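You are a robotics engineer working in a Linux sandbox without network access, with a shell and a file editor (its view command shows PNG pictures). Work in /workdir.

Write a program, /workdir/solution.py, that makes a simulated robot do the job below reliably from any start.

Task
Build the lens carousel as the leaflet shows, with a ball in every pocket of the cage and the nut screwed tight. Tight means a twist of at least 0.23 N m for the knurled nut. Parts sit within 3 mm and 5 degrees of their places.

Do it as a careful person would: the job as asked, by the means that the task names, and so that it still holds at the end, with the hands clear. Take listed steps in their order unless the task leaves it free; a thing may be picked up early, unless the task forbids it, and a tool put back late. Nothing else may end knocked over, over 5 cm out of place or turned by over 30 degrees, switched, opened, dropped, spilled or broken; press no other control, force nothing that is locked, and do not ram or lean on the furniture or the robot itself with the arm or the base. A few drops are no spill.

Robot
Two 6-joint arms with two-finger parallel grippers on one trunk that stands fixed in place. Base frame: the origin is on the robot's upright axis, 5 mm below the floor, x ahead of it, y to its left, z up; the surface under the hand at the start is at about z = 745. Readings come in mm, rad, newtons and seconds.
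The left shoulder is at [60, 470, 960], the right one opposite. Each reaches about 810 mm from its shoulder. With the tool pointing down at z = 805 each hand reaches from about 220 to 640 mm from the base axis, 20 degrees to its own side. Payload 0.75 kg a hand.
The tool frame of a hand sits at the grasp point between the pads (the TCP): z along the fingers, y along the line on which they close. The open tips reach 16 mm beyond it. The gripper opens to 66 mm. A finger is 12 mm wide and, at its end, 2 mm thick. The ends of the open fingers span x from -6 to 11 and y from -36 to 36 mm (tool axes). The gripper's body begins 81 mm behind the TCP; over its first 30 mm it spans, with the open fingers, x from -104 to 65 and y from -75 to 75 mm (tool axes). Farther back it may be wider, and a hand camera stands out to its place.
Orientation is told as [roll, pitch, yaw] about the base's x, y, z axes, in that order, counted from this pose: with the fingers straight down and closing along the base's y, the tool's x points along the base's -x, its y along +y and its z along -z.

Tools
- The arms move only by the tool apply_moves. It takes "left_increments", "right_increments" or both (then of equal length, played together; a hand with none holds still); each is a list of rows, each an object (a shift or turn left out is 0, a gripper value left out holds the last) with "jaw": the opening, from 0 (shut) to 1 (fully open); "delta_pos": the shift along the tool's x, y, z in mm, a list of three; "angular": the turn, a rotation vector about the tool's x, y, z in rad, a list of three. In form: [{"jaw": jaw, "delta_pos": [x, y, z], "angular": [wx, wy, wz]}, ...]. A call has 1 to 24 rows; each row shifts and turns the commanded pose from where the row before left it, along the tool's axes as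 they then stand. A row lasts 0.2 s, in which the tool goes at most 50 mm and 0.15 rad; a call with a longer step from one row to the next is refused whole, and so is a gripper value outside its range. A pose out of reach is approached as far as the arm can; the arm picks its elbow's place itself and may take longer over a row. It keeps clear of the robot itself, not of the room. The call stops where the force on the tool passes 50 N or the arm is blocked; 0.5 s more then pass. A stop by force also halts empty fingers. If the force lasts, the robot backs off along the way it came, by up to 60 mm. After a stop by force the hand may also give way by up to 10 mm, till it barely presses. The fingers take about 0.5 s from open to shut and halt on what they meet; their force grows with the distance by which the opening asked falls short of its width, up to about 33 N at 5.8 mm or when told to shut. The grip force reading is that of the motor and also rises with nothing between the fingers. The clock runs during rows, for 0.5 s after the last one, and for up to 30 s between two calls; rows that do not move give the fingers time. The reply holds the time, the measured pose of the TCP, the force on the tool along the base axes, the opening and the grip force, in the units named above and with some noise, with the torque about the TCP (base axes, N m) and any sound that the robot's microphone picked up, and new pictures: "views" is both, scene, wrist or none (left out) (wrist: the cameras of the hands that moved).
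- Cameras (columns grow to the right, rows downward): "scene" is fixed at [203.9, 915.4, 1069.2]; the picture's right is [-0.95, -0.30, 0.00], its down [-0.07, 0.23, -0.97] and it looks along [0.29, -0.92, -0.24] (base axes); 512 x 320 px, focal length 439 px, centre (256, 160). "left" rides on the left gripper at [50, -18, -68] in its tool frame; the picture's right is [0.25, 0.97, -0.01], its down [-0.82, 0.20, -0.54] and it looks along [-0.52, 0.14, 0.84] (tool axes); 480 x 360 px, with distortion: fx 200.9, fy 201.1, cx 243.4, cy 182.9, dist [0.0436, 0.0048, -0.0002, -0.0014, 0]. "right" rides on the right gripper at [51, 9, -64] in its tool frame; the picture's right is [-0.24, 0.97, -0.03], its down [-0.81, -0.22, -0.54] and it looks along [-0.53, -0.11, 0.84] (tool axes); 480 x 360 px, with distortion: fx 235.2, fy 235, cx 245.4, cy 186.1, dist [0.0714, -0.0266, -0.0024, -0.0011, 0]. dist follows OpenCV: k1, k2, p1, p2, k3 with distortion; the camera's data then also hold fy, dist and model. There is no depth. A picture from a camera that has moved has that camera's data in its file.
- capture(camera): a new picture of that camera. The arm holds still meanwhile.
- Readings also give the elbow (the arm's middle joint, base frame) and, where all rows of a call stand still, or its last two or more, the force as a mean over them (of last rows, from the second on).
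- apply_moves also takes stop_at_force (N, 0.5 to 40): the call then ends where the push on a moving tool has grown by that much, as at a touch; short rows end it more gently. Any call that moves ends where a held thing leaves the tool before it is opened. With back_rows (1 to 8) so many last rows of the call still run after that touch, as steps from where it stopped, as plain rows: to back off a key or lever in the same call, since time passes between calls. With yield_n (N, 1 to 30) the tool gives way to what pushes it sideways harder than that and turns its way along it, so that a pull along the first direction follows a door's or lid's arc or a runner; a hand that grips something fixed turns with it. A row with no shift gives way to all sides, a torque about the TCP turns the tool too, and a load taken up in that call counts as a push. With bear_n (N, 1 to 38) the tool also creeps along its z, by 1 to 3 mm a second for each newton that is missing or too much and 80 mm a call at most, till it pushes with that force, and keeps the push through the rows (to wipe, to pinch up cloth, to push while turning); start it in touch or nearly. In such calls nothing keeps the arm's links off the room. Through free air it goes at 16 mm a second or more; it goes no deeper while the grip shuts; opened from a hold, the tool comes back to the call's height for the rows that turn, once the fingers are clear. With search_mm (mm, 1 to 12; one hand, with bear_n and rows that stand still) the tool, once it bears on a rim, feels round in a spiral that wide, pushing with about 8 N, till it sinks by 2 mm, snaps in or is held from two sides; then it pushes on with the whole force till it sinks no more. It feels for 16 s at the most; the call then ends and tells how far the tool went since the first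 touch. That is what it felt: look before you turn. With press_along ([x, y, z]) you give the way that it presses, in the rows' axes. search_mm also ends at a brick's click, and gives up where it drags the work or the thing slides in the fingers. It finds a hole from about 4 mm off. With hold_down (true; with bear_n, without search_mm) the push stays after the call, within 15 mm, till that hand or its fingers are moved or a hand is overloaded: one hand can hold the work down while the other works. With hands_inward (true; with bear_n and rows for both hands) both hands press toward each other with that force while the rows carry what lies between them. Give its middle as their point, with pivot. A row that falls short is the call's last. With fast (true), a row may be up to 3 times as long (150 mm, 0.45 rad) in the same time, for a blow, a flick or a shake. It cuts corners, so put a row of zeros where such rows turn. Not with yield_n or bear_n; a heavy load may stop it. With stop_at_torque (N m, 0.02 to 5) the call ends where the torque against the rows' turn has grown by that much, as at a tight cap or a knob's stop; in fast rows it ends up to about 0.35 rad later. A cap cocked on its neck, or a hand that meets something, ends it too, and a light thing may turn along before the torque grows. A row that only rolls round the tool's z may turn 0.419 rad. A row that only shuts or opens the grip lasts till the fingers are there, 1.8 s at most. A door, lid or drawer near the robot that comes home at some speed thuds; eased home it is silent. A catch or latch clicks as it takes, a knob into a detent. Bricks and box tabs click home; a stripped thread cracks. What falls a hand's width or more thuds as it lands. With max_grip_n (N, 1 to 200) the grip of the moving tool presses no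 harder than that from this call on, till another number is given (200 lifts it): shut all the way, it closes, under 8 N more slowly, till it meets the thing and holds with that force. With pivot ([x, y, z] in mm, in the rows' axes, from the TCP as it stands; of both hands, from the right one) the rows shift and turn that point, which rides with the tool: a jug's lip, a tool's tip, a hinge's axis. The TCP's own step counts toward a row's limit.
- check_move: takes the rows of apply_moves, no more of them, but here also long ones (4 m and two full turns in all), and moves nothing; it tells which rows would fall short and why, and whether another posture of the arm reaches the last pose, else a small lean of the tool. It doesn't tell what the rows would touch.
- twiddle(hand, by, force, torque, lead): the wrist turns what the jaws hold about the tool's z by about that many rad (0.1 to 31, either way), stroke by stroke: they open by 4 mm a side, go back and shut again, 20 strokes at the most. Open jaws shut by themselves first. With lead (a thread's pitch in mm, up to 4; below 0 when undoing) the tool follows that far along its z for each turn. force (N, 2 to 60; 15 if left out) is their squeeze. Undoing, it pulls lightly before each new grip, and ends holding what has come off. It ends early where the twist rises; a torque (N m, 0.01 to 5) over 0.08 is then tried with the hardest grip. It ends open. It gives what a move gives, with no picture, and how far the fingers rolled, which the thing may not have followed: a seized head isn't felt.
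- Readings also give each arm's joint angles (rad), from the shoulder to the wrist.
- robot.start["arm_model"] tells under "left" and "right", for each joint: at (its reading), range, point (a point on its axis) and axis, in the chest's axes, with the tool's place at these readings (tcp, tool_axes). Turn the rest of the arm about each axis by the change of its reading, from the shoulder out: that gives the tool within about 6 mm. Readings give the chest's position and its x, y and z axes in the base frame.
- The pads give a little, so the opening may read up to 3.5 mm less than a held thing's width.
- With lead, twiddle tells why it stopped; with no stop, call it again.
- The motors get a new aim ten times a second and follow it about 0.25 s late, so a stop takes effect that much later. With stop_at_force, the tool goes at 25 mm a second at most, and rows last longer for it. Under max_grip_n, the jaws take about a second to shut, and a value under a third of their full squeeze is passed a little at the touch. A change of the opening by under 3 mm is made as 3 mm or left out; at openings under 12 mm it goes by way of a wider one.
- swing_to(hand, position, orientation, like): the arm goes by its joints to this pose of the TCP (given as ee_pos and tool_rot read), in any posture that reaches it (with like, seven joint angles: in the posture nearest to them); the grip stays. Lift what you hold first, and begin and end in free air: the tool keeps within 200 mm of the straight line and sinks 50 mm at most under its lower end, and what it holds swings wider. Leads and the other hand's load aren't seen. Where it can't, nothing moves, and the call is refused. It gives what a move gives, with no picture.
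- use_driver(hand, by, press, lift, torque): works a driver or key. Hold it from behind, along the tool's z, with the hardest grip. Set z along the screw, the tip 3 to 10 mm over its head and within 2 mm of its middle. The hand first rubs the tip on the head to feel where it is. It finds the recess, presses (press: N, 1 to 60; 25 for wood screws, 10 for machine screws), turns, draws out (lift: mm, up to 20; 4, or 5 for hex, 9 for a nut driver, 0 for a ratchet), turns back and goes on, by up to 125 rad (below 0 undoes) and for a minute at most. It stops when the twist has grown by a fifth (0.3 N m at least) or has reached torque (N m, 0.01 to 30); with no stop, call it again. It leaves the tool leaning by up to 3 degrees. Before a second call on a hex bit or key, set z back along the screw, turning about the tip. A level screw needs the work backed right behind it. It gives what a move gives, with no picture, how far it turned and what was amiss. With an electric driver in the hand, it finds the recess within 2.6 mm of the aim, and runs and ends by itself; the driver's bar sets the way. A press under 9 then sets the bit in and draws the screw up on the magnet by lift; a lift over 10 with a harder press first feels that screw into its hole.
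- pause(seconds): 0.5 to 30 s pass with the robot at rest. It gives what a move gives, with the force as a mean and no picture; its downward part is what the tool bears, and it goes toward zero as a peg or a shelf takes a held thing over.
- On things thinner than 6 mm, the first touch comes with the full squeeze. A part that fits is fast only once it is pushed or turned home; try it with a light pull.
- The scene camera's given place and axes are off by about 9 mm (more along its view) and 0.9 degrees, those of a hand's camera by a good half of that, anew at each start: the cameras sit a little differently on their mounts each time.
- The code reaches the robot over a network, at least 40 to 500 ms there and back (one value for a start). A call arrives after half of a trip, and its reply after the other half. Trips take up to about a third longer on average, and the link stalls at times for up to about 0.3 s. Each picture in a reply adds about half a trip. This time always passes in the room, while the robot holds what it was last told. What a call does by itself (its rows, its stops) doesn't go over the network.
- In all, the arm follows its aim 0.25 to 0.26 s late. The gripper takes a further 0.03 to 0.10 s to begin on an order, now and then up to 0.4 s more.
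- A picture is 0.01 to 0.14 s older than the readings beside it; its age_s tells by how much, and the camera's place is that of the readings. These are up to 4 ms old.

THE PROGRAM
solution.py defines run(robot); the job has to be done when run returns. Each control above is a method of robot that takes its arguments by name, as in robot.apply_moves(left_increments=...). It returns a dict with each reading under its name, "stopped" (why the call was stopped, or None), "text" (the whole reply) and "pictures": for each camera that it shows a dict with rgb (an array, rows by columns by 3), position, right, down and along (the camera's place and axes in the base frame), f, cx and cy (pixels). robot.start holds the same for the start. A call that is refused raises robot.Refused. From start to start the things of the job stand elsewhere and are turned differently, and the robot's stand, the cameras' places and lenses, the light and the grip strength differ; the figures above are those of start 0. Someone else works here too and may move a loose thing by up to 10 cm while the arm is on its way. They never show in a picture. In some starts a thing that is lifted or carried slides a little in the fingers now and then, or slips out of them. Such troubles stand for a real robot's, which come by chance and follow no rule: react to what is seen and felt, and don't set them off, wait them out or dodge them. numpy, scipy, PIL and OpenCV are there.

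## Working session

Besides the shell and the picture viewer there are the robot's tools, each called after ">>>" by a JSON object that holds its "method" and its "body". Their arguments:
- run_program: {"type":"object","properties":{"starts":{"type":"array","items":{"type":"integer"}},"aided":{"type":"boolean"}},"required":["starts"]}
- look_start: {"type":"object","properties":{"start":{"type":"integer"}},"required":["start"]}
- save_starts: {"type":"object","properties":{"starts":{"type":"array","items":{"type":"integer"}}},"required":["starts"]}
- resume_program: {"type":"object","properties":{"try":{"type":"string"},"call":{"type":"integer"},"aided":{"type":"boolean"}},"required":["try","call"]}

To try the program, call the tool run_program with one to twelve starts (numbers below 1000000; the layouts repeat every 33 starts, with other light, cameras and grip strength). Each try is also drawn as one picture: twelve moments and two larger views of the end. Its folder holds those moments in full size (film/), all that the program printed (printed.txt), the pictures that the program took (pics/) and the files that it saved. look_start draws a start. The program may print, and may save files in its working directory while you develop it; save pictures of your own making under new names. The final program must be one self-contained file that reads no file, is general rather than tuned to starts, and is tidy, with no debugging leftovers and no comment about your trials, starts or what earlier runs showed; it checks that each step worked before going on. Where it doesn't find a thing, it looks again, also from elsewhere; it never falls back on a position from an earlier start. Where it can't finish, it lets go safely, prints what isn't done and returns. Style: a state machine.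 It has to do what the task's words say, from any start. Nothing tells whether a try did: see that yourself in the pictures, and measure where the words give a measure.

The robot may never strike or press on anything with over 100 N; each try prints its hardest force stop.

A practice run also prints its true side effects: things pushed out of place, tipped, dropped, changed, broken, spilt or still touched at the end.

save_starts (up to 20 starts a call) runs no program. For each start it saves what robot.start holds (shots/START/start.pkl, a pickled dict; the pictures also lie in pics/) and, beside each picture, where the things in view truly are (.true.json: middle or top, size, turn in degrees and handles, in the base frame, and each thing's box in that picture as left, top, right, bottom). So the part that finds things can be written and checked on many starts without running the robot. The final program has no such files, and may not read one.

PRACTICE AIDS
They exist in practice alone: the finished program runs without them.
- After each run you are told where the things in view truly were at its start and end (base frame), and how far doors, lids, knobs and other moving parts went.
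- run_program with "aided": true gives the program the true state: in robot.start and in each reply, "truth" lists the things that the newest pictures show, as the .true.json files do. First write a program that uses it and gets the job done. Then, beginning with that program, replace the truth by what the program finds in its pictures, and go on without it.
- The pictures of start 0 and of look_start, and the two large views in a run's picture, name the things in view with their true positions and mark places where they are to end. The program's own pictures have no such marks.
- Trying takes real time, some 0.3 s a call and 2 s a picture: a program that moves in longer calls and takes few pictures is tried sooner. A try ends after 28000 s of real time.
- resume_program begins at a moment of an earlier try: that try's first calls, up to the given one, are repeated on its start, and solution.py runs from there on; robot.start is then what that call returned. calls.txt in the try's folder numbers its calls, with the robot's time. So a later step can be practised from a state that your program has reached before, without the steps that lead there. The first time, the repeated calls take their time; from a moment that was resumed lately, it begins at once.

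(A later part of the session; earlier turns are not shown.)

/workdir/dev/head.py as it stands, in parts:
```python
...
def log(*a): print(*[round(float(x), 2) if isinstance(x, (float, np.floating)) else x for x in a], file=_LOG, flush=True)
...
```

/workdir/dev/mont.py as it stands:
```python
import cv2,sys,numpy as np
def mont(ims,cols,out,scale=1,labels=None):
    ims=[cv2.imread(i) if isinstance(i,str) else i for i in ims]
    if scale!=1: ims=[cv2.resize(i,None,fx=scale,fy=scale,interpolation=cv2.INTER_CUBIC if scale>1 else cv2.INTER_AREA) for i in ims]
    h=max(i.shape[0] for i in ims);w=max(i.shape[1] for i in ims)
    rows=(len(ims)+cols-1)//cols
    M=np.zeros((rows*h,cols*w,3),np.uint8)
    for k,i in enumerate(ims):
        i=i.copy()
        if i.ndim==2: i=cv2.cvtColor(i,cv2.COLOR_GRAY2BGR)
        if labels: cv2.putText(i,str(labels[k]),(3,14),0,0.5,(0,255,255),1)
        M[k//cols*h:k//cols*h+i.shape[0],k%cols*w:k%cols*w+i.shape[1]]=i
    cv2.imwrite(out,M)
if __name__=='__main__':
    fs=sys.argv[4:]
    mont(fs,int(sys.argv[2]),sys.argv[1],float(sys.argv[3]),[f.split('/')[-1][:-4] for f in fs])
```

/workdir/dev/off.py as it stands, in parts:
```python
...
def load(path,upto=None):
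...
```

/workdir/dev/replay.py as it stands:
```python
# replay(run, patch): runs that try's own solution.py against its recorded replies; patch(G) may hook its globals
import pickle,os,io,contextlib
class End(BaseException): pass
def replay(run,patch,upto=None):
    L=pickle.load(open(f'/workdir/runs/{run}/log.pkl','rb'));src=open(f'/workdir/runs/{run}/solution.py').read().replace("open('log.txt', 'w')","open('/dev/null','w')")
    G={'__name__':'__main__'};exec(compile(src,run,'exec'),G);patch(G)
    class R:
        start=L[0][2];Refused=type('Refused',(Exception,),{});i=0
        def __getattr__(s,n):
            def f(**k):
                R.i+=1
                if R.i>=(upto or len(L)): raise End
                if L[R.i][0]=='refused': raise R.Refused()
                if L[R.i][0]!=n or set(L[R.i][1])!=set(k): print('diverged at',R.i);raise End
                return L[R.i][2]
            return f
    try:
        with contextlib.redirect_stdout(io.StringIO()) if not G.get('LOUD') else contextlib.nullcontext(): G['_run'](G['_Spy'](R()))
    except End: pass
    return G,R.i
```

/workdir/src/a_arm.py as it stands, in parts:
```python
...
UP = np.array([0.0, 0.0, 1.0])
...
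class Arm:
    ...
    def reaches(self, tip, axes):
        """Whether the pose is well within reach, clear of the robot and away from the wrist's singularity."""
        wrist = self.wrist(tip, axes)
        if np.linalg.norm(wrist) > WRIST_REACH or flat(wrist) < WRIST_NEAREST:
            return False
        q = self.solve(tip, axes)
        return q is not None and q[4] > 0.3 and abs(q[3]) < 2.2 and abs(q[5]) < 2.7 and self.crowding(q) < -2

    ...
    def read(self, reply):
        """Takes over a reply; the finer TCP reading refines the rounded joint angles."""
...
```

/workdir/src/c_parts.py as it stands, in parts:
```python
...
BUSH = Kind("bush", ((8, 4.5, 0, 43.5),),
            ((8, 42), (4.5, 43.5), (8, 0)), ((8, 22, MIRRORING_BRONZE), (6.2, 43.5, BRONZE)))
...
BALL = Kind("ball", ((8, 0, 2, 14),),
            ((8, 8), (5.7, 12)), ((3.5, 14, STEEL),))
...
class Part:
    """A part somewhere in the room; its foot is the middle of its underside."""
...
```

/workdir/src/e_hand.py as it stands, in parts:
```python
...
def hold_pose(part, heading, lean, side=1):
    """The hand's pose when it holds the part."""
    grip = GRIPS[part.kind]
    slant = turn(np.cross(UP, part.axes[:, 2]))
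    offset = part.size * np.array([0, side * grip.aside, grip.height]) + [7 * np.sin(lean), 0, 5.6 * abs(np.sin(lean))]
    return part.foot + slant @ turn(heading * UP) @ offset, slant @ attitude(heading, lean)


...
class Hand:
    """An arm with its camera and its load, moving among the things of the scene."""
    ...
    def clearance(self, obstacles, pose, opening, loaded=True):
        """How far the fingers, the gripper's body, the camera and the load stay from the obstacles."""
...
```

```bash
cd /workdir && cat src/d_scene.py; cat dev/off.py dev/head.py dev/build.py
```

```text
# ---------------------------------------------------------------- the table

# The order of assembly, and the height of each part's foot over the table once it is seated.
SEATS = {RACE: 16.0, BUSH: 22.0, CAGE: 22.0, BALL: 20.5, DISC: 36.5, PLATTER: 39.0, WASHER: 65.5, NUT: 68.5}
TABLE_AREA = (170, -620), (800, 740)
TABLE_HEIGHTS = np.arange(720, 770, 8)
LEAFLET_WIDTH = 415.0
PERCHES = np.array([0, 9, 16])  # heights at which things lie: the table, a board, rails or a peg
SPARKLE_LIMIT = 0.43  # between an empty pocket and a filled one
MOST_TRIES = 3  # at one place, between two surveys


def leaflet_points(spots, table, width=0.0):
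    """Points wherever a leaflet of this width may be, from the spots of its print that were seen above the table."""
    spots = spots[(spots[:, 2] > table + 55) & (spots[:, 2] < table + 300) & (flat(spots) < 1000)]
    if len(spots) < 30:
        return spots
    corners = spots[np.random.default_rng(0).integers(len(spots), size=(200, 3))]
    faces = np.cross(corners[:, 1] - corners[:, 0], corners[:, 2] - corners[:, 0]) + 1e-9
    faces /= np.linalg.norm(faces, axis=1, keepdims=True)
    inside = abs(spots @ faces.T - (corners[:, 0] * faces).sum(1)) < 4
    best = inside.sum(0).argmax()
    spots, sideways = spots[inside[:, best]], direction(bearing(faces[best]) + np.pi / 2)
    uphill, middle = np.cross(faces[best], sideways), spots.mean(0)
    if abs(uphill[2]) < 0.3:
        return spots
    extent = (spots - middle) @ sideways
    margin, heights = max(width - np.ptp(extent), 0), np.arange(0, 280, 12) + table - middle[2]
    grid = lattice(np.linspace(extent.min() - margin, extent.max() + margin, 42), heights)
    return middle + grid @ [sideways, uphill / uphill[2]]


class Scene:
    """Where things are: the base, the parts stacked on it, the loose parts and the leaflet."""

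    def __init__(self, top, spots):
        guesses = top.candidates(BASE, TABLE_HEIGHTS, np.arange(0.9, 1.11, 0.02), 3)
        bases = [base for base in (confirm(guess, top.views, grow=0.03) for guess in guesses) if plausible(base)]
        if not bases:
            raise Trouble("the base is not to be seen")
        self.base = max(bases, key=lambda base: base.score)
        self.size, self.top = self.base.size, top
        self.leaflet, self.printed = leaflet_points(spots, self.table, LEAFLET_WIDTH), leaflet_points(spots, self.table)
        self.outline = self.table_outline()
        top.planes.clear()
        self.stack, self.loose = [], []
        self.tried = []  # the parts that a hand has gone for since the last survey
        self.leeway = 5.0  # how far beyond the table's outline a part may seem to lie
        self.room = None
        self.cage_axes, self.filled = np.eye(3), np.zeros(POCKETS, bool)
        self.sparkle_limits = np.full(POCKETS, SPARKLE_LIMIT)

    @property
    def table(self):
        return self.base.foot[2]

    @property
    def missing(self):
        return [kind for kind in SEATS if kind not in self.stack]

    def seat(self, kind, height=None):
        """The part as it sits on the base, or with its foot at the given height on the spindle."""
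        foot = self.base.world((SEATS[kind] if height is None else height) * UP)
        return Part(kind, foot, self.size, self.cage_axes if kind is CAGE else np.eye(3))

    def ball_seats(self):
        cage = self.seat(CAGE)
        return [self.seat(BALL).moved(at_height(middle - cage.foot, 0)) for middle in cage.world(cage.pockets())]

    def built(self):
        balls = [ball for ball, filled in zip(self.ball_seats(), self.filled) if filled]
        return [self.base] + [self.seat(kind) for kind in self.stack if kind is not BALL] + balls

    def obstacles(self, without=None, stack=True):
        parts = self.built() * stack + [part for part in self.loose if part is not without]
        return np.vstack([self.leaflet, self.base.foot - 20 * UP] + [part.surface() for part in parts])

    def measure_stack(self, views, others=(), upright=3.0, guess=None):
        """Fits the base with all that is seated on it, also farther off where it fits badly; None if it is not seen."""
        layers = [(BASE, 0)] + [(kind, SEATS[kind]) for kind in self.stack if kind is not BALL]
        whole = Kind("stack", tuple((*tube[:2], tube[2] + z, tube[3] + z) for kind, z in layers for tube in kind.tubes),
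                     tuple((radius, height + z) for kind, z in layers for radius, height in kind.rims))
        others = [*others, *(part for part in self.built() if part.kind is BALL),
                  *(part for part in self.loose if flat(part.foot - self.base.foot) < 100)]
        stack = Part(whole, self.base.foot if guess is None else at_height(guess, self.table), self.size)
        views = best_views(stack, views)

        def near(start):
            start = snap(start, views, shifts_within(6, upright, 1.5), others)
            return fit(start, views, others, rise=upright / 3, reaches=(3, 2, 1.5))

        found = near(stack)
        if found.score < 0.55:
            found = max(found, near(snap(stack, views, shifts_within(120, 0, 2.5))), key=lambda part: part.score)
        log('  stack', found.foot, 'moved', found.foot - self.base.foot, found.score, truth('base'))  #D
        return found if found.score > 0.38 else None

    def locate_stack(self, views, others=(), upright=3.0, guess=None):
        """Notes where the base stands; False if it is not seen."""
        found = self.measure_stack(views, others, upright, guess)
        if found:
            self.base = replace(self.base, foot=found.foot)
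        return bool(found)

    def seam(self, views):
        """The share of the boss's rim along which the thin, dark gap to a seated race shows."""
        radii = 33.1 + np.array([-2, -1, -0.5, 0, 0.5, 1, 2])[:, None, None]
        rings = self.base.world(radii * direction(np.arange(44) * np.pi / 22) + SEATS[BUSH] * UP)
        dark = []
        for view in views:
            pixels = view.pixels(rings)
            brightness = view.tones(pixels)[..., 0]
            shown = sample(view.clear, pixels).all(0) & ~self.base.hides(rings[3] + UP, view.eye)
            dark += list((brightness[[0, -1]].min(0) - brightness[1:-1].min(0))[shown] > 0.03)
        log('  seam', np.mean(dark or 0), truth('race'))  #D
        return np.mean(dark or 0)

    def seated(self, kind, views):
        """The part as it is seen in its seat, or None; the nut may be anywhere on the thread."""
        if kind is RACE and self.seam(views) < 0.72:
            return None
        seat = self.seat(kind, 72 if kind is NUT else None)
        sideways, upright = (5.0, 11.0) if kind is NUT else (4.0, 4.5)
        part = snap(seat, views, shifts_within(1.5, upright, 0.75), self.built())
        if kind is CAGE:
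            part = turned_to_pockets(part, views)
        part = fit(part, views, self.built(), 1, 1, 0.03 * kind.wide, reaches=(2, 1.5))
        miss = part.foot - seat.foot
        log('  seat?', kind.name, miss, np.degrees(part.tilt), part.score, colour_match(part, views, self.built()), truth(kind.name))  #D
        looks_right = part.score + 0.2 * colour_match(part, views, self.built()) > 0.58
        return part if looks_right and np.hypot(flat(miss) / sideways, (miss[2] - 0.8) / upright) < 1 else None

    def hanging(self, kind, views):
        """The best match for a part that has got stuck on its way down to its seat."""
        heights = [SEATS[BUSH]] if kind is RACE else np.arange(BASE.height, SEATS[kind], -13)
        parts = [confirm(self.seat(kind, height), views, self.built(), 9, 9) for height in heights]
        log('  stuck?', [((p.foot - self.seat(kind).foot).round(), round(p.score, 2)) for p in parts])  #D
        return max(parts, key=lambda part: part.score)

    def find_stack(self, top):
        """Looks for the base, with all that is on it, all over the table."""
        self.top, self.leeway = top, self.leeway + 150
        kind = PLATTER if PLATTER in self.stack else replace(BASE, rims=BASE.rims[:1] * 2, colours=((72, 15, WOOD),))
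        guesses = top.candidates(kind, [self.table + self.size * SEATS.get(kind, 0)], [self.size], 3)
        return any(self.locate_stack(top.views, guess=guess.foot) for guess in [self.base] + guesses)

    def read_cage(self, views, others=()):
        """Measures how the seated cage is turned; its pockets keep their numbers."""
        cage = turned_to_pockets(self.seat(CAGE), views)
        self.cage_axes = fit(cage, views, [*others, self.seat(BUSH)], 0.5, 0.5, reaches=(3, 2)).axes

    def doubtful_pocket(self, views):
        """A pocket that does not look as filled or as empty as it is believed to be, with its sparkle, or None."""
        self.read_cage(views)
        seen = np.array([sparkle(ball, views, [self.base, self.seat(BUSH)], float(filled))
                         for ball, filled in zip(self.ball_seats(), self.filled)])
        log('  pockets', ' '.join(f'{int(100 * v)}{"*" * any(flat(np.array(t[:2]) - truth("cage")[0][:2] - (b.foot - self.base.foot)[:2]) < 7 for t in truth("l ball") if truth("cage"))}' for v, b in zip(seen, self.ball_seats())))  #D
        doubts = np.flatnonzero((seen > self.sparkle_limits) != self.filled)
        return (doubts[0], seen[doubts[0]]) if len(doubts) else None

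    def note_pocket(self, index, seen, filled):
        """Takes over what was felt in a pocket that looked so; the same look raises no doubt again."""
        self.filled[index] = filled
        self.sparkle_limits[index] = min(SPARKLE_LIMIT, 0.7 * seen) if filled else max(SPARKLE_LIMIT, 1.3 * seen)

    def find(self, kind, top, perches=PERCHES):
        """Loose parts of a kind that show in a top view, the surest first."""
        wanted = POCKETS - self.filled.sum() if kind is BALL else 1
        known = self.built() + [part for part in self.loose if part.kind is not BALL or kind is BALL]
        guesses = top.candidates(kind, self.table + self.size * perches, [self.size], 200)
        found = []
        for guess in [guess for guess in guesses if self.may_lie(guess, known)][:400 // kind.radius]:
            part = confirm(guess, top.views, self.near(guess))
            if plausible(part, 0.6 if kind is BALL else 0.85) and self.may_lie(part, known):
                found.append(part)
        found.sort(key=lambda part: -part.score)
        return [part for rank, part in enumerate(found) if self.may_lie(part, found[:rank])][:wanted]

    def may_lie(self, part, others):
        """Whether a part is in the open on the table, neither in nor under another, and not tried in vain."""
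        column = part.world(np.arange(min(part.kind.height, 6), 40, 3)[:, None] * UP)
        return (self.on_table(part.foot) > -self.leeway and part.foot[0] > PLATFORM_FRONT
                and not self.screened(part.foot) and not self.pocketed(part) and self.tries(part) < MOST_TRIES
                and all(other.distance(column).min() > 0 for other in others))

    def pocketed(self, part):
        seats = self.ball_seats() if part.kind is BALL and CAGE in self.stack else []
        return any(flat(part.foot - seat.foot) < 14 for seat in seats)

    def find_near(self, kind, views, spot):
        """Loose parts of a kind in close views of a spot, also on top of the wide parts there."""
        found = self.find(kind, TopView(views, spot - 85 - kind.radius, spot + 85 + kind.radius, 1.1))
        for shelf in self.built() + self.loose:
            if not found and shelf.kind.wide and flat(shelf.foot - spot) < 90:
                tops = (shelf.foot[2] - self.table) / self.size + np.array(shelf.kind.tubes)[:2, 3]
                found = [part for part in self.find(kind, TopView(views, shelf.foot - 110, shelf.foot + 110, 1.1), tops)
                         if shelf.distance(part.foot) < 3 + kind.radius / 3 and plausible(part)]
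        return found

    def near(self, part):
        others = [other for other in self.built() + self.loose if other is not part]
        return [other for other in others if flat(other.foot - part.foot) < 130]

    def tries(self, part):
        return sum(other.kind is part.kind and flat(other.foot - part.foot) < 11 for other in self.tried)

    def screened(self, point):
        """Whether the point lies under or behind the leaflet, where only its print can look like a part."""
        way = point - np.arange(0, 150, 10)[:, None] * direction(bearing(point))
        return (flat(self.printed[self.printed[:, 2] > self.table + 30, None] - way) < 9).any()

    def find_loose(self, top):
        """Looks for all parts that are still needed; one that does not show is taken to lie where it did."""
        before, self.loose, self.tried = self.loose, [], []
        for kind in sorted(self.missing, key=lambda kind: -kind.radius):
            self.loose += self.find(kind, top) or [part for part in before if part.kind is kind]
            log('  found', kind.name, [(p.foot.round().astype(int).tolist(), round(p.score, 2)) for p in self.loose if p.kind is kind])  #D
        self.room = self.free_room()
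        top.planes.clear()

    def ground(self):
        """How the top view's tones differ from those of the table round the base, its edges and its coverage."""
        tones, edges, seen = self.top.plane(self.table + 2)
        return tones - np.median(sample(tones, self.top.pixels(self.base.world(circle(100, 0)[0]))), 0), edges, seen

    def table_outline(self):
        change, _, seen = self.ground()
        alike = (abs(change) < [0.7, 0.1, 0.2]).all(2) & seen
        alike = cv2.morphologyEx(alike, cv2.MORPH_OPEN, np.ones((17, 17)))
        return (cv2.convexHull(np.argwhere(alike)) * self.top.cell + self.top.low).astype(np.float32)

    def on_table(self, point):
        """How far inside the table's edge the point lies."""
        return cv2.pointPolygonTest(self.outline, (float(point[0]), float(point[1])), True)

    def free_room(self):
        """A map of how far each spot of the bare table is from its edge and from all but the base."""
        change, edges, seen = self.ground()
        grid = np.moveaxis(np.indices(seen.shape), 0, -1) * self.top.cell + self.top.low
        distance = flat(grid - self.base.foot[:2]) / self.size
        bare = (change @ [0, 1, 0.6] < 0.2) & (seen > 0) & ((np.hypot(*edges) < 0.6) | (distance < 135))
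        bare = cv2.morphologyEx(bare.astype(np.uint8), cv2.MORPH_CLOSE, np.ones((2, 2))) | (distance < BASE.radius + 12)
        for part in self.loose:
            bare &= flat(grid - part.foot[:2]) > part.kind.radius * self.size
        return self.top.cell * cv2.distanceTransform(np.pad(bare, 1), cv2.DIST_L2, 5)[1:-1, 1:-1]
# offline harness: exec the sources, rebuild views from a log.pkl
import glob,pickle,types,sys,time
import numpy as np
sys.path.insert(0,'/workdir/dev')
from mont import mont
np.set_printoptions(precision=1,suppress=True,linewidth=220)
QUIET=[False]
def log(*a):
    if not QUIET[0]: print(*[round(float(x),2) if isinstance(x,(float,np.floating)) else x for x in a])
def truth(n): return ''
for _f in sorted(glob.glob('/workdir/src/[a-m]_*.py')): exec(compile(open(_f).read(),_f,'exec'))
def load(path,upto=None):
    L=pickle.load(open(f'/workdir/runs/{path}/log.pkl','rb'));rb=types.SimpleNamespace(start=L[0][2])
    arms=[Arm(rb,'right'),Arm(rb,'left')];cams={a.side:Camera(a) for a in arms};V=[];T={}
    for i,(n,k,o) in enumerate(L):
        if 'left_ee_pos' in o: last=o
        for h,p in (o.get('pictures') or {}).items():
            if h in cams:
                cams[h].arm.read(last);v=View(cams[h],p);v.call=i;v.truth=o.get('truth') or [];V.append(v)
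                if len(V)<=22:
                  for t in v.truth:
                    nm=t['name'].split()[-1];c=np.r_[t['centre'][:2],t['foot_top_z'][0] if nm!='ball' and t['tilt']<2 else t['centre'][2]-t['size'][2]/2,t['tilt'],t['yaw'],t['size'][0]]
                    if all(flat(c-d)>5 for d in T.setdefault(nm,[])): T[nm].append(c)
        if upto and len(V)>=upto: break
    return arms,cams,V,T
def calib(arms,cams,V):
    for c in cams.values(): c.fit_mount([v for v in V if v.camera is c])
    for v in V: v.update()
    return calibrate(arms,V)
def unview(d):
    v=View.__new__(View);v.camera=Camera.__new__(Camera);vars(v.camera).update(d["cam"]);v.camera.cast=d["cam"].get("cast",np.ones(3,np.float32));v.camera.acuity=d["cam"].get("acuity",0.3*(d["cam"].get("sharpness",.58)/.58)**1.5*(v.camera.focus[0]/220)**2.3);vars(v).update(d);v.colour=cv2.GaussianBlur(d["rgb"].astype(np.float32),(0,0),0.7)+25;return v
def unpart(t): return Part({k.name:k for k in GRIPS}[t[0]],*t[1:])
def studies(run,states=None):
    K={k.name:k for k in GRIPS}
    for d in pickle.load(open(f'/workdir/tmp/st_{run}.pkl','rb')):
        if states and d['state'] not in states: continue
        s=Scene.__new__(Scene);vars(s).update(d['scene']);s.base=unpart(s.base);s.stack=[K[n] for n in s.stack];s.loose=[unpart(p) for p in s.loose];s.tried=[];s.printed=d["scene"].get("printed",s.leaflet)
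        V=[unview(v) for v in d['views']]
        for v in V: v.clear=v.camera.clear_pixels(v.opening)
        T={}
        for v in V:
            for t in v.truth:
                nm=t['name'].split()[-1];c=np.r_[t['centre'][:2],t['foot_top_z'][0] if nm!='ball' and t['tilt']<2 else t['centre'][2]-t['size'][2]/2,t['tilt'],t['yaw'],t['size'][0]]
                if all(flat(c-e)>5 for e in T.setdefault(nm,[])): T[nm].append(c)
        yield types.SimpleNamespace(state=d['state'],point=d['point'],views=V,scene=s,T=T,run=run)
def balance(V,paper,casts=None):
    casts=casts or {}
    for side in ('left','right'):
        W=[v for v in V if v.side==side]
        if not W: continue
        c=W[0].camera
        for v in W: v.camera=c;v.locate=lambda:None
        if side in casts:
            c.cast=casts[side]
            for v in W: v.update()
        else: c.fit_cast(W,paper);casts[side]=c.cast
    return casts


import pickle as _pk, time as _tm
np.set_printoptions(precision=1, suppress=True, linewidth=200, legacy="1.25")
_LOG = open('log.txt', 'w'); _CALLS = []; _T = {}
def log(*a): print(*[round(float(x), 2) if isinstance(x, (float, np.floating)) else x for x in a], file=_LOG, flush=True)
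def truth(n): return [(*map(int, t['centre'][:2]), int(t['foot_top_z'][0]) if t['tilt'] < 3 else int(t['centre'][2]), t['tilt'], int(t['yaw'])) for t in _T.get('t', []) if t['name'].endswith(n)]
class _Spy:
    def __init__(s, r): s._r = r; s.start = r.start; s.Refused = r.Refused; _CALLS.append(('start', {}, r.start))
    def __getattr__(s, n):
        def f(**k):
            o = getattr(s._r, n)(**k); _CALLS.append((n, k, {a: b for a, b in o.items() if a != 'text'}))
            if o.get('truth'): _T['t'] = o['truth']
            x = {a: b for a, b in o.items() if not a.startswith(('left_', 'right_', 'chest', 't', 'pict', 'stop')) and 'joints allow' not in a and b}
            if x: log('   extra', x)
            if n == 'capture': log('   pic', len(_CALLS) - 1)
            return o
        return f
_run = run
def run(robot):
    t = _tm.time()
    try: _run(_Spy(robot))
    finally:
        log('real', _tm.time() - t, 'cpu', _tm.process_time()); _pk.dump(_CALLS, open('log.pkl', 'wb'))
# usage: build.py [final] [parts...]  -> solution.py (debug lines end in '#D'); also writes dev/sol.py for offline use
import sys,glob
a=sys.argv[1:];final='final' in a;a=[x for x in a if x!='final']
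src='\n\n'.join(open(f).read() for f in (a or sorted(glob.glob('/workdir/src/[a-m]_*.py'))))
if final: out=''.join(l for l in src.splitlines(True) if not l.rstrip().endswith('#D'))
else: out=src+open('/workdir/dev/head.py').read()
open('/workdir/solution.py','w').write(out);print(len(out.splitlines()),'lines')
```

```bash
cd /workdir && for d in runs/0[2-3]*_start*; do if [ -f $d/log.txt ]; then awk -v d=$d '/^== /{st=$2" "$3" "$4} /TROUBLE/{print d, st, $0}' $d/log.txt; fi; done | cut -c1-150 | grep -E "left the tool|not in the fingers" | head -80; ls -d runs/0[2-3]*_start* | wc -l; cat src/b_cam.py | sed -n 1,110p
```

```text
runs/020_start33 take right race !! TROUBLE the race is not in the fingers
runs/020_start44 thread_on left platter !! TROUBLE stopped in row 6 (left hand): the held thing left the tool; the commanded pose is now the measured 
runs/020_start45 take left platter !! TROUBLE stopped in row 1 (left hand): the held thing left the tool; the commanded pose is now the measured one
runs/021_start36 take left ball !! TROUBLE the ball is not in the fingers
runs/021_start36 screw left [] !! TROUBLE stopped in row 5 (left hand): the held thing left the tool; the commanded pose is now the measured one
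runs/021_start36 screw left [] !! TROUBLE stopped in row 5 (left hand): the held thing left the tool; the commanded pose is now the measured one
runs/021_start36 screw left [] !! TROUBLE stopped in row 5 (left hand): the held thing left the tool; the commanded pose is now the measured one
runs/021_start36 screw left [] !! TROUBLE stopped in row 5 (left hand): the held thing left the tool; the commanded pose is now the measured one
runs/021_start37 take left ball !! TROUBLE the ball is not in the fingers
runs/021_start41 take left ball !! TROUBLE the ball is not in the fingers
runs/021_start45 thread_on right disc !! TROUBLE stopped in row 3 (right hand): the held thing left the tool; the commanded pose is now the measured o
runs/022_start36 thread_on right race !! TROUBLE stopped in row 3 (right hand): the held thing left the tool; the commanded pose is now the measured o
runs/022_start44 take left nut !! TROUBLE the nut is not in the fingers
runs/022_start47 take left ball !! TROUBLE the ball is not in the fingers
runs/022_start47 take left ball !! TROUBLE the ball is not in the fingers
runs/022_start47 take right ball !! TROUBLE the ball is not in the fingers
runs/022_start51 take left race !! TROUBLE the race is not in the fingers
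runs/022_start51 take left race !! TROUBLE the race is not in the fingers
runs/022_start51 take left ball !! TROUBLE the ball is not in the fingers
runs/022_start51 take left ball !! TROUBLE the ball is not in the fingers
runs/022_start51 take left ball !! TROUBLE the ball is not in the fingers
runs/022_start51 take left ball !! TROUBLE the ball is not in the fingers
runs/022_start51 take left ball !! TROUBLE the ball is not in the fingers
runs/023_start49 thread_on right race !! TROUBLE stopped in row 3 (right hand): the held thing left the tool; the commanded pose is now the measured o
runs/023_start54 take right race !! TROUBLE stopped in row 3 (right hand): the held thing left the tool; the commanded pose is now the measured one
runs/023_start54 thread_on right disc !! TROUBLE stopped in row 3 (right hand): the held thing left the tool; the commanded pose is now the measured o
runs/023_start56 take right race !! TROUBLE the race is not in the fingers
runs/023_start60 take left ball !! TROUBLE the ball is not in the fingers
runs/023_start61 take right cage !! TROUBLE stopped in row 4 (right hand): the held thing left the tool; the commanded pose is now the measured one
runs/023_start61 thread_on left platter !! TROUBLE stopped in row 4 (left hand): the held thing left the tool; the commanded pose is now the measured 
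runs/027_start83 thread_on right race !! TROUBLE stopped in row 3 (right hand): the held thing left the tool; the commanded pose is now the measured o
runs/027_start83 thread_on right race !! TROUBLE stopped in row 5 (right hand): the held thing left the tool; the commanded pose is now the measured o
runs/027_start84 fetch_base left race !! TROUBLE stopped in row 8 (left hand): the held thing left the tool; the commanded pose is now the measured on
runs/027_start97 thread_on left race !! TROUBLE stopped in row 6 (left hand): the held thing left the tool; the commanded pose is now the measured one
runs/028_start74 take left platter !! TROUBLE stopped in row 4 (left hand): the held thing left the tool; the commanded pose is now the measured one 
runs/028_start75 thread_on right nut !! TROUBLE stopped in row 8 (right hand): the held thing left the tool; the commanded pose is now the measured on
runs/028_start79 thread_on left disc !! TROUBLE stopped in row 3 (left hand): the held thing left the tool; the commanded pose is now the measured one
runs/028_start79 thread_on left platter !! TROUBLE stopped in row 5 (left hand): the held thing left the tool; the commanded pose is now the measured 
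runs/028_start84 fetch_base left race !! TROUBLE stopped in row 9 (left hand): the held thing left the tool; the commanded pose is now the measured on
runs/028_start84 take right race !! TROUBLE stopped in row 3 (right hand): the held thing left the tool; the commanded pose is now the measured one 
runs/028_start84 take right disc !! TROUBLE stopped in row 4 (right hand): the held thing left the tool; the commanded pose is now the measured one 
runs/029_start100 take left ball !! TROUBLE the ball is not in the fingers 
runs/029_start101 take right race !! TROUBLE stopped in row 3 (right hand): the held thing left the tool; the commanded pose is now the measured one 
runs/029_start101 take right race !! TROUBLE stopped in row 3 (right hand): the held thing left the tool; the commanded pose is now the measured one 
runs/029_start101 take right race !! TROUBLE stopped in row 3 (right hand): the held thing left the tool; the commanded pose is now the measured one 
runs/029_start101 take right race !! TROUBLE stopped in row 3 (right hand): the held thing left the tool; the commanded pose is now the measured one 
runs/029_start86 thread_on right race !! TROUBLE stopped in row 7 (right hand): the held thing left the tool; the commanded pose is now the measured o
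runs/030_start104 thread_on right race !! TROUBLE stopped in row 9 (right hand): the held thing left the tool; the commanded pose is now the measured 
runs/030_start104 take left platter !! TROUBLE stopped in row 4 (left hand): the held thing left the tool; the commanded pose is now the measured one 
runs/030_start91 fetch_base left race !! TROUBLE stopped in row 10 (left hand): the held thing left the tool; the commanded pose is now the measured o
runs/031_start105 take right cage !! TROUBLE the cage is not in the fingers 
runs/031_start77 thread_on right cage !! TROUBLE stopped in row 2 (right hand): the held thing left the tool; the commanded pose is now the measured o
runs/034_start109 thread_on right race !! TROUBLE stopped in row 2 (right hand): the held thing left the tool; the commanded pose is now the measured 
runs/034_start111 take left platter !! TROUBLE stopped in row 1 (left hand): the held thing left the tool; the commanded pose is now the measured one 
runs/035_start122 take left ball !! TROUBLE the ball is not in the fingers 
runs/035_start122 take left ball !! TROUBLE the ball is not in the fingers 
runs/035_start122 take left ball !! TROUBLE the ball is not in the fingers 
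runs/035_start124 take right race !! TROUBLE stopped in row 4 (right hand): the held thing left the tool; the commanded pose is now the measured one 
runs/037_start155 fetch_base left race !! TROUBLE stopped in row 17 (left hand): the held thing left the tool; the commanded pose is now the measured 
runs/037_start155 thread_on right race !! TROUBLE stopped in row 6 (right hand): the held thing left the tool; the commanded pose is now the measured 
runs/037_start196 thread_on right bush !! TROUBLE stopped in row 2 (right hand): the held thing left the tool; the commanded pose is now the measured 
runs/037_start229 thread_on right race !! TROUBLE stopped in row 6 (right hand): the held thing left the tool; the commanded pose is now the measured 
136
# ---------------------------------------------------------------- cameras

# Corners of a finger in the tool frame, with y counted outward from its pad.
FINGER = np.array([(7.63, 2.16, 16), (7.63, 0, 16), (-2.05, 0, 16), (14.9, 17.8, -20), (-15.1, 3.57, -20),
                   (-2, 2, 16), (15, 3.5, -20), (-15, 18, -20), (-29, 7, -58), (24, 32, -45), (24, 6, -45)])
# Stretches of its silhouette: two corners, and the shares of the way between them that are used.
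FINGER_EDGES = [(3, 0, np.linspace(0, 0.92, 20)), (1, 2, np.linspace(0.2, 0.8, 8)),
                (2, 4, np.linspace(0.05, 1, 20))]
# Log red, green and blue to brightness, redness and yellowness.
TONES = np.array([[1 / 3, 1 / 3, 1 / 3], [1.2, -1.2, 0], [0.6, 0.6, -1.2]], np.float32)
PAPER_TINT = 0.055, 0.105  # redness and yellowness


def sample(image, pixels):
    """Interpolated image values at an array of pixel positions."""
    count = pixels.size // 2
    grid = np.zeros((count // 512 + 1, 512, 2), np.float32)
    grid.reshape(-1, 2)[:count] = pixels.reshape(-1, 2)
    values = cv2.remap(image, grid, None, cv2.INTER_LINEAR, borderMode=cv2.BORDER_REPLICATE)
    return values.reshape((-1,) + image.shape[2:])[:count].reshape(pixels.shape[:-1] + image.shape[2:])


def normals(pixels, ahead):
    """Unit normals of a picture curve, from its points and points a little farther along."""
    along = ahead - pixels
    along /= np.linalg.norm(along, axis=-1, keepdims=True) + 1e-9
    return np.stack([-along[..., 1], along[..., 0]], -1)


class Camera:
    """A hand's camera: its lens and where it sits in the tool frame."""

    def __init__(self, arm):
        self.arm = arm
        picture = arm.robot.start["pictures"][arm.side]
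        self.focus = np.array([picture["f"], picture.get("fy", picture["f"])])
        self.centre = np.array([picture["cx"], picture["cy"]])
        self.distortion = np.array(picture.get("dist", np.zeros(5)), float)
        self.size = picture["rgb"].shape[:2]
        self.acuity = 0.3  # the fine contrast with which it shows a polished ball
        self.cast = np.ones(3, np.float32)  # its gains for red, green and blue in this light
        tool = Rotation.from_euler("xyz", arm.reading("tool_rot")).as_matrix() @ FINGERS_DOWN
        self.place = tool.T @ (np.array(picture["position"]) - arm.reading("ee_pos"))
        self.axes = tool.T @ turn(turn_vector(np.array([picture[k] for k in ("right", "down", "along")]).T))

    def pixels(self, points):
        """Where points given in the camera's own frame appear."""
        depth = np.maximum(points[..., 2], 1.0)
        x, y = points[..., 0] / depth, points[..., 1] / depth
        r = np.minimum(x * x + y * y, 2.6)
        k1, k2, p1, p2, k3 = self.distortion
        gain = 1 + r * (k1 + r * (k2 + r * k3))
        bent = [x * gain + 2 * p1 * x * y + p2 * (r + 2 * x * x), y * gain + p1 * (r + 2 * y * y) + 2 * p2 * x * y]
        return np.stack(bent, -1) * self.focus + self.centre

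    def rays(self, pixels):
        lens = np.array([[self.focus[0], 0, self.centre[0]], [0, self.focus[1], self.centre[1]], [0, 0, 1]])
        straight = cv2.undistortPoints(np.array(pixels, float).reshape(-1, 1, 2), lens, self.distortion)
        rays = np.c_[straight[:, 0], np.ones(len(straight))]
        return rays / np.linalg.norm(rays, axis=1, keepdims=True)

    def clear_pixels(self, opening):
        """1 where the picture shows the room, 0 on the fingers and at the border."""
        mask = np.ones(self.size, np.uint8)
        for side in (-1, 1):
            corners = (FINGER + [0, opening / 2, 0]) * [1, side, 1]
            pixels = self.pixels((corners - self.place) @ self.axes)
            cv2.fillConvexPoly(mask, cv2.convexHull(pixels.astype(np.int32)), 0)
        return cv2.erode(mask, np.ones((9, 9)), borderType=cv2.BORDER_CONSTANT, borderValue=0)

    def fit_mount(self, views):
        """Measures the camera's place and its sharpness on the outline of the open fingers."""
        grey = np.mean([view.colour.mean(2) for view in views], 0)
        opening = np.mean([view.opening for view in views])
        points, ahead = [], []
        for side in (-1, 1):
            corners = (FINGER + [0, opening / 2, 0]) * [1, side, 1]
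            for a, b, shares in FINGER_EDGES:
                points.append(corners[a] + np.outer(shares, corners[b] - corners[a]))
                ahead.append(points[-1] + 0.01 * side * (corners[b] - corners[a]))
        points, ahead = np.vstack(points), np.vstack(ahead)

        def seen(x, what=points):
            return self.pixels((what - self.place - x[:3]) @ turn(x[3:] / 100) @ self.axes)

        tips = points[:, 2] > 4
        normal = normals(seen(np.zeros(6)), seen(np.zeros(6), ahead))
        shifts = lattice(*[np.arange(-28.0, 28.1)] * 3)
        votes = np.zeros(len(shifts))
        for point, outward in zip(points[tips], normal[tips]):
            pixels = self.pixels((point - self.place - shifts) @ self.axes)
            votes += np.clip(np.log(sample(grey, pixels + 2 * outward) / sample(grey, pixels - 2 * outward)), -0.3, 0.4)
        x = np.r_[shifts[votes.argmax()], 0, 0, 0]
        for reach in (8, 5, 3, 2, 1.5, 1.5):
            pixels, offsets = seen(x), np.arange(-reach, reach + 0.01, 0.25)
            line = pixels[:, None] + normal[:, None] * offsets[:, None]
            rise = sample(grey, line + 0.7 * normal[:, None]) - sample(grey, line - 0.7 * normal[:, None])
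            crest = np.clip(rise - 0.7 * rise.max(1, keepdims=True), 0, None) + 1e-9
            edges = pixels + normal * (crest @ offsets / crest.sum(1))[:, None]
            inside = ((pixels > 3) & (pixels < np.array(self.size[::-1]) - 4)).all(1)
            weight = np.clip(rise.max(1) / 15, 0, 1) ** 2 * inside
            for _ in range(3):
                x = robust_step(lambda y: ((seen(y) - edges) * normal).sum(1), x, weight, reach / 5,
                                np.repeat([0.05, 2.5], 3))
        log('mount', self.arm.side, x, np.median(abs(((seen(x) - edges) * normal).sum(1))), weight.mean())  #D
        near, far = (sample(grey, seen(x) + d * normal) - sample(grey, seen(x) - d * normal) for d in (0.7, 4))
        sharpness = np.clip(np.percentile((near / np.maximum(far, 1))[inside], 70), 0.35, 0.7)
        self.acuity = 0.3 * (sharpness / 0.6) ** 1.5 * (self.focus[0] / 220) ** 2.3
        self.place, self.axes = self.place + x[:3], turn(x[3:] / 100) @ self.axes
```

```bash
cd /workdir && cat dev/dump.py | head -40; python - <<'E'
import cv2,numpy as np
def crop(n,s,c,r=40,k=7):
    im=cv2.imread(f'runs/037_start196/pics/{n:03d}_{s}.png');x,y=c
    return cv2.resize(im[y-r:y+r,x-r:x+r],None,fx=k/1.4,fy=k/1.4,interpolation=cv2.INTER_CUBIC)
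k=480/298
a=[crop(126,'right',(int((1099-894)*k),int((273-223)*k))),crop(128,'right',(int(152*k),int((514-446)*k))),crop(103,'right',(int((487-298)*k),int(68*k)))]
b=[crop(110,'right',(int((750-596)*k),int(95*k))),crop(110,'right',(int((745-596)*k),int(60*k))),crop(130,'right',(int((446-298)*k),int((552-446)*k)))]
cv2.imwrite('tmp/m.png',np.vstack([np.hstack(a),np.hstack(b)]))
E
```

```text
# dump.py runs... -> tmp/st_<run>.pkl : every study (and the first survey) with its views, scene state and truth; load with off.studies(run)
exec(open('/workdir/dev/replay.py').read())
import sys,numpy as np
def pt(p): return (p.kind.name,p.foot,p.size,p.axes,p.score)
for run in sys.argv[1:]:
    D=[]
    def patch(G):
        def vw(v): c=v.camera;return dict(rgb=v.rgb,eye=v.eye,axes=v.axes,opening=v.opening,level=v.level,call=v.call,truth=v.truth,side=c.arm.side,cam={k:x for k,x in vars(c).items() if k!='arm'})
        def sc(s): return dict(base=pt(s.base),size=s.size,leaflet=s.leaflet,printed=getattr(s,"printed",s.leaflet),outline=s.outline,stack=[k.name for k in s.stack],loose=[pt(p) for p in s.loose],cage_axes=s.cage_axes,filled=s.filled.copy())
        vi=G['View'].__init__
        def ni(s,*a): vi(s,*a);s.call=len(G['_CALLS'])-1;s.truth=G['_T'].get('t',[])
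        G['View'].__init__=ni
        old=G['Hand'].study
        def new(s,point,distance,*a):
            v=old(s,point,distance,*a);f=sys._getframe(1);f=f.f_back if f.f_code.co_name=='study_stack' else f
            D.append(dict(state=f.f_code.co_name,point=point,views=[vw(x) for x in v],scene=sc(s.scene)));return v
        G['Hand'].study=new
        fl=G['Scene'].find_loose
        def nf(s,top): fl(s,top);D.append(dict(state='survey',point=None,views=[vw(x) for x in top.views],scene=sc(s)))
        G['Scene'].find_loose=nf
    print(run,replay(run,patch)[1],len(D),flush=True);pickle.dump(D,open(f'/workdir/tmp/st_{run}.pkl','wb'))[ WARN:0@0.007] global loadsave.cpp:275 findDecoder imread_('runs/037_start196/pics/126_right.png'): can't open/read file: check file path/integrity
Traceback (most recent call last):
  File "<stdin>", line 6, in <module>
  File "<stdin>", line 4, in crop
TypeError: 'NoneType' object is not subscriptable
```

View /workdir/tmp/m.png

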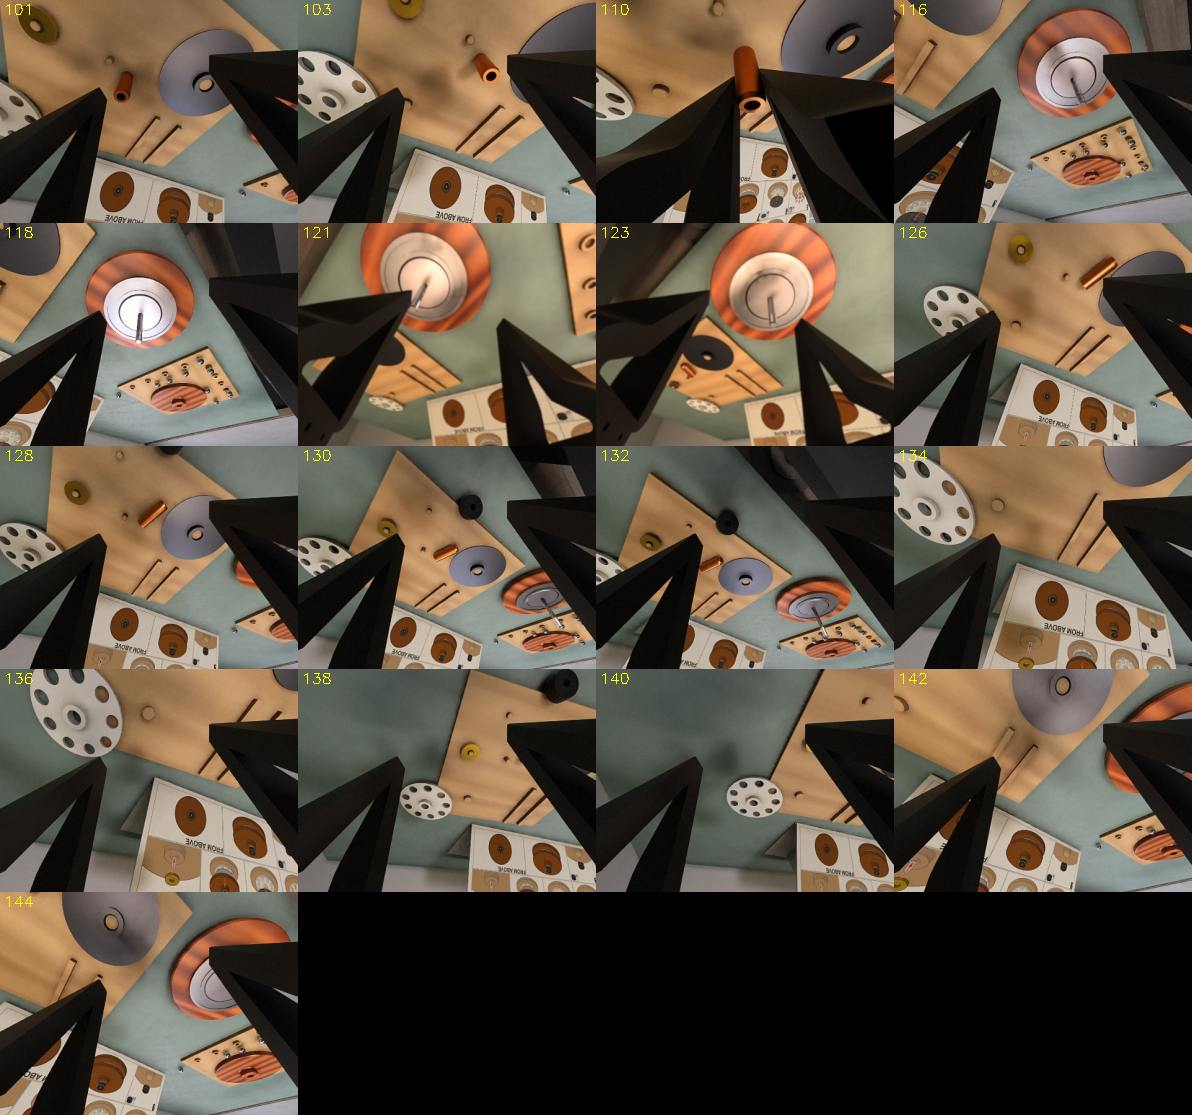

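```bash
cd /workdir && python - <<'E' && (OMP_NUM_THREADS=1 timeout 3000 python dev/dump.py 037_start196 > tmp/dump196.txt 2>&1 &)
import cv2,numpy as np,pickle
L=pickle.load(open('runs/037_start196/log.pkl','rb'))
def crop(n,s,c,r=40,k=7):
    im=L[n][2]['pictures'][s]['rgb'][...,::-1];x,y=c
    return cv2.resize(im[y-r:y+r,x-r:x+r],None,fx=k/1.75,fy=k/1.75,interpolation=cv2.INTER_CUBIC)
k=480/298
a=[crop(126,'right',(int((1099-894)*k),int((273-223)*k))),crop(128,'right',(int(152*k),int((514-446)*k))),crop(103,'right',(int((487-298)*k),int(68*k)))]
b=[crop(110,'right',(int((750-596)*k),int(95*k))),crop(110,'right',(int((745-596)*k),int(60*k))),crop(130,'right',(int((446-298)*k),int((552-446)*k)))]
cv2.imwrite('tmp/m2.png',np.vstack([np.hstack(a),np.hstack(b)]))
E
```

```text
(no output)
```

View /workdir/tmp/m2.png

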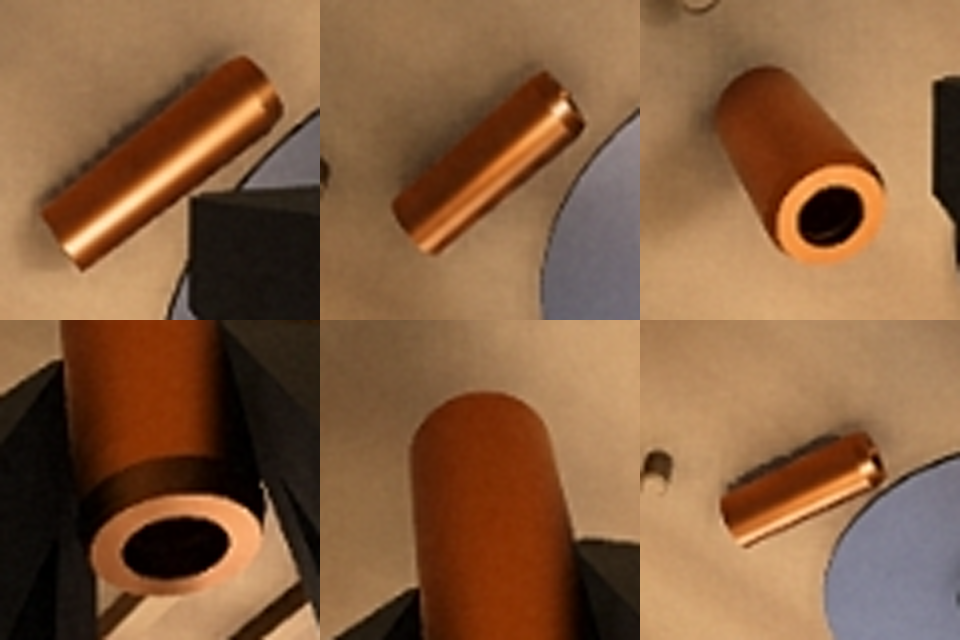

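```bash
cd /workdir && cat > tmp/feas.py <<'E'
exec(open('/workdir/dev/off.py').read())
L=pickle.load(open('runs/037_start135/log.pkl','rb'));rb=types.SimpleNamespace(start=L[0][2])
H=[Hand(rb,'right'),Hand(rb,'left')]
sc=types.SimpleNamespace(table=745.)
for h in H: h.scene=sc
print(H[0].arm.limits)
obs=np.array([[0,0,0.]])
for lean in (-.4,-.48,-.56,-.64,-.72,.8,.88,.96,1.04,1.12):
    b=Part(BALL,np.array([400,0,745.]),1.0);u=Part(BUSH,np.array([400,0,745.]),1.0)
    print(lean,round(H[0].clearance(obs,hold_pose(b,0,lean),25),1),round(H[0].clearance(obs,hold_pose(u,0,lean),25),1))
def ok(h,p,hd,lean):
    tip,ax=hold_pose(p,hd,lean);return h.arm.reaches(tip,ax) and h.arm.reaches(tip+30*UP,ax)
print('share of directions that can be taken (tenths): rows x, cols y')
for x in range(230,600,50):
    row=[];r2=[]
    for y in range(-400,401,80):
        b=Part(BALL,np.array([x,y,750.]),1.0);n=0
        for d in np.arange(20)*np.pi/10:
            n+=any(ok(h,b,d,l) for h in H for l in (-.4,-.48)) or any(ok(h,b,d+np.pi,l) for h in H for l in (.8,.88))
        row.append(f'{n/2:4.1f}')
        u=Part(BUSH,np.array([x,y,745.]),1.0)
        r2.append(''.join(c if any(ok(H[0],u,d,l) for d in np.arange(30)*np.pi/15) else '.' for c,l in (('A',-.6),('B',1.02))))
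    print(x,' '.join(row),'  ',' '.join(r2))
E
OMP_NUM_THREADS=1 python tmp/feas.py
```

```text
[[-3.1  3.1]
 [-1.8  1.2]
 [ 0.   3.1]
 [-3.1  3.1]
 [-1.8  2.2]
 [-3.1  3.1]]
-0.4 37.0 54.8
-0.48 23.8 41.6
-0.56 10.4 28.2
-0.64 -3.2 14.6
-0.72 -16.9 0.9
0.8 9.6 27.4
0.88 3.0 20.8
0.96 -5.3 12.5
1.04 -14.1 3.7
1.12 -22.9 -5.1
share of directions that can be taken (tenths): rows x, cols y
230  2.5  2.5  2.5  3.5  3.5  3.5  3.5  3.5  2.5  2.5  2.5    A. A. A. AB AB AB AB .B .. .. ..
280  5.5  5.5  5.5  5.5  5.5  5.5  5.5  5.5  5.5  5.5  5.5    A. A. A. AB AB AB AB AB .. .. ..
330  6.5  7.0  7.0  7.0  7.5  7.0  7.5  7.0  7.0  7.0  6.5    A. A. AB AB AB AB AB AB .. .. ..
380  8.0  8.0  8.5  9.0  9.5  7.5  9.5  9.0  8.5  8.0  8.0    A. AB AB AB AB AB AB .B .. .. ..
430  8.0  8.5  9.0  9.5  7.0  6.5  7.0  9.5  9.0  8.5  8.0    AB AB AB AB AB AB AB .. .. .. ..
480  9.0  9.0  9.0  8.0  5.5  4.5  5.5  8.0  9.0  9.0  9.0    AB AB AB AB AB AB AB .. .. .. ..
530  9.0  9.5  7.0  5.5  4.5  3.5  4.5  5.5  7.0  9.5  9.0    AB AB AB AB AB AB .B .. .. .. ..
580  7.0  6.5  5.5  3.5  3.0  3.0  3.0  3.5  5.5  6.5  7.0    AB AB AB AB AB AB .. .. .. .. ..
```

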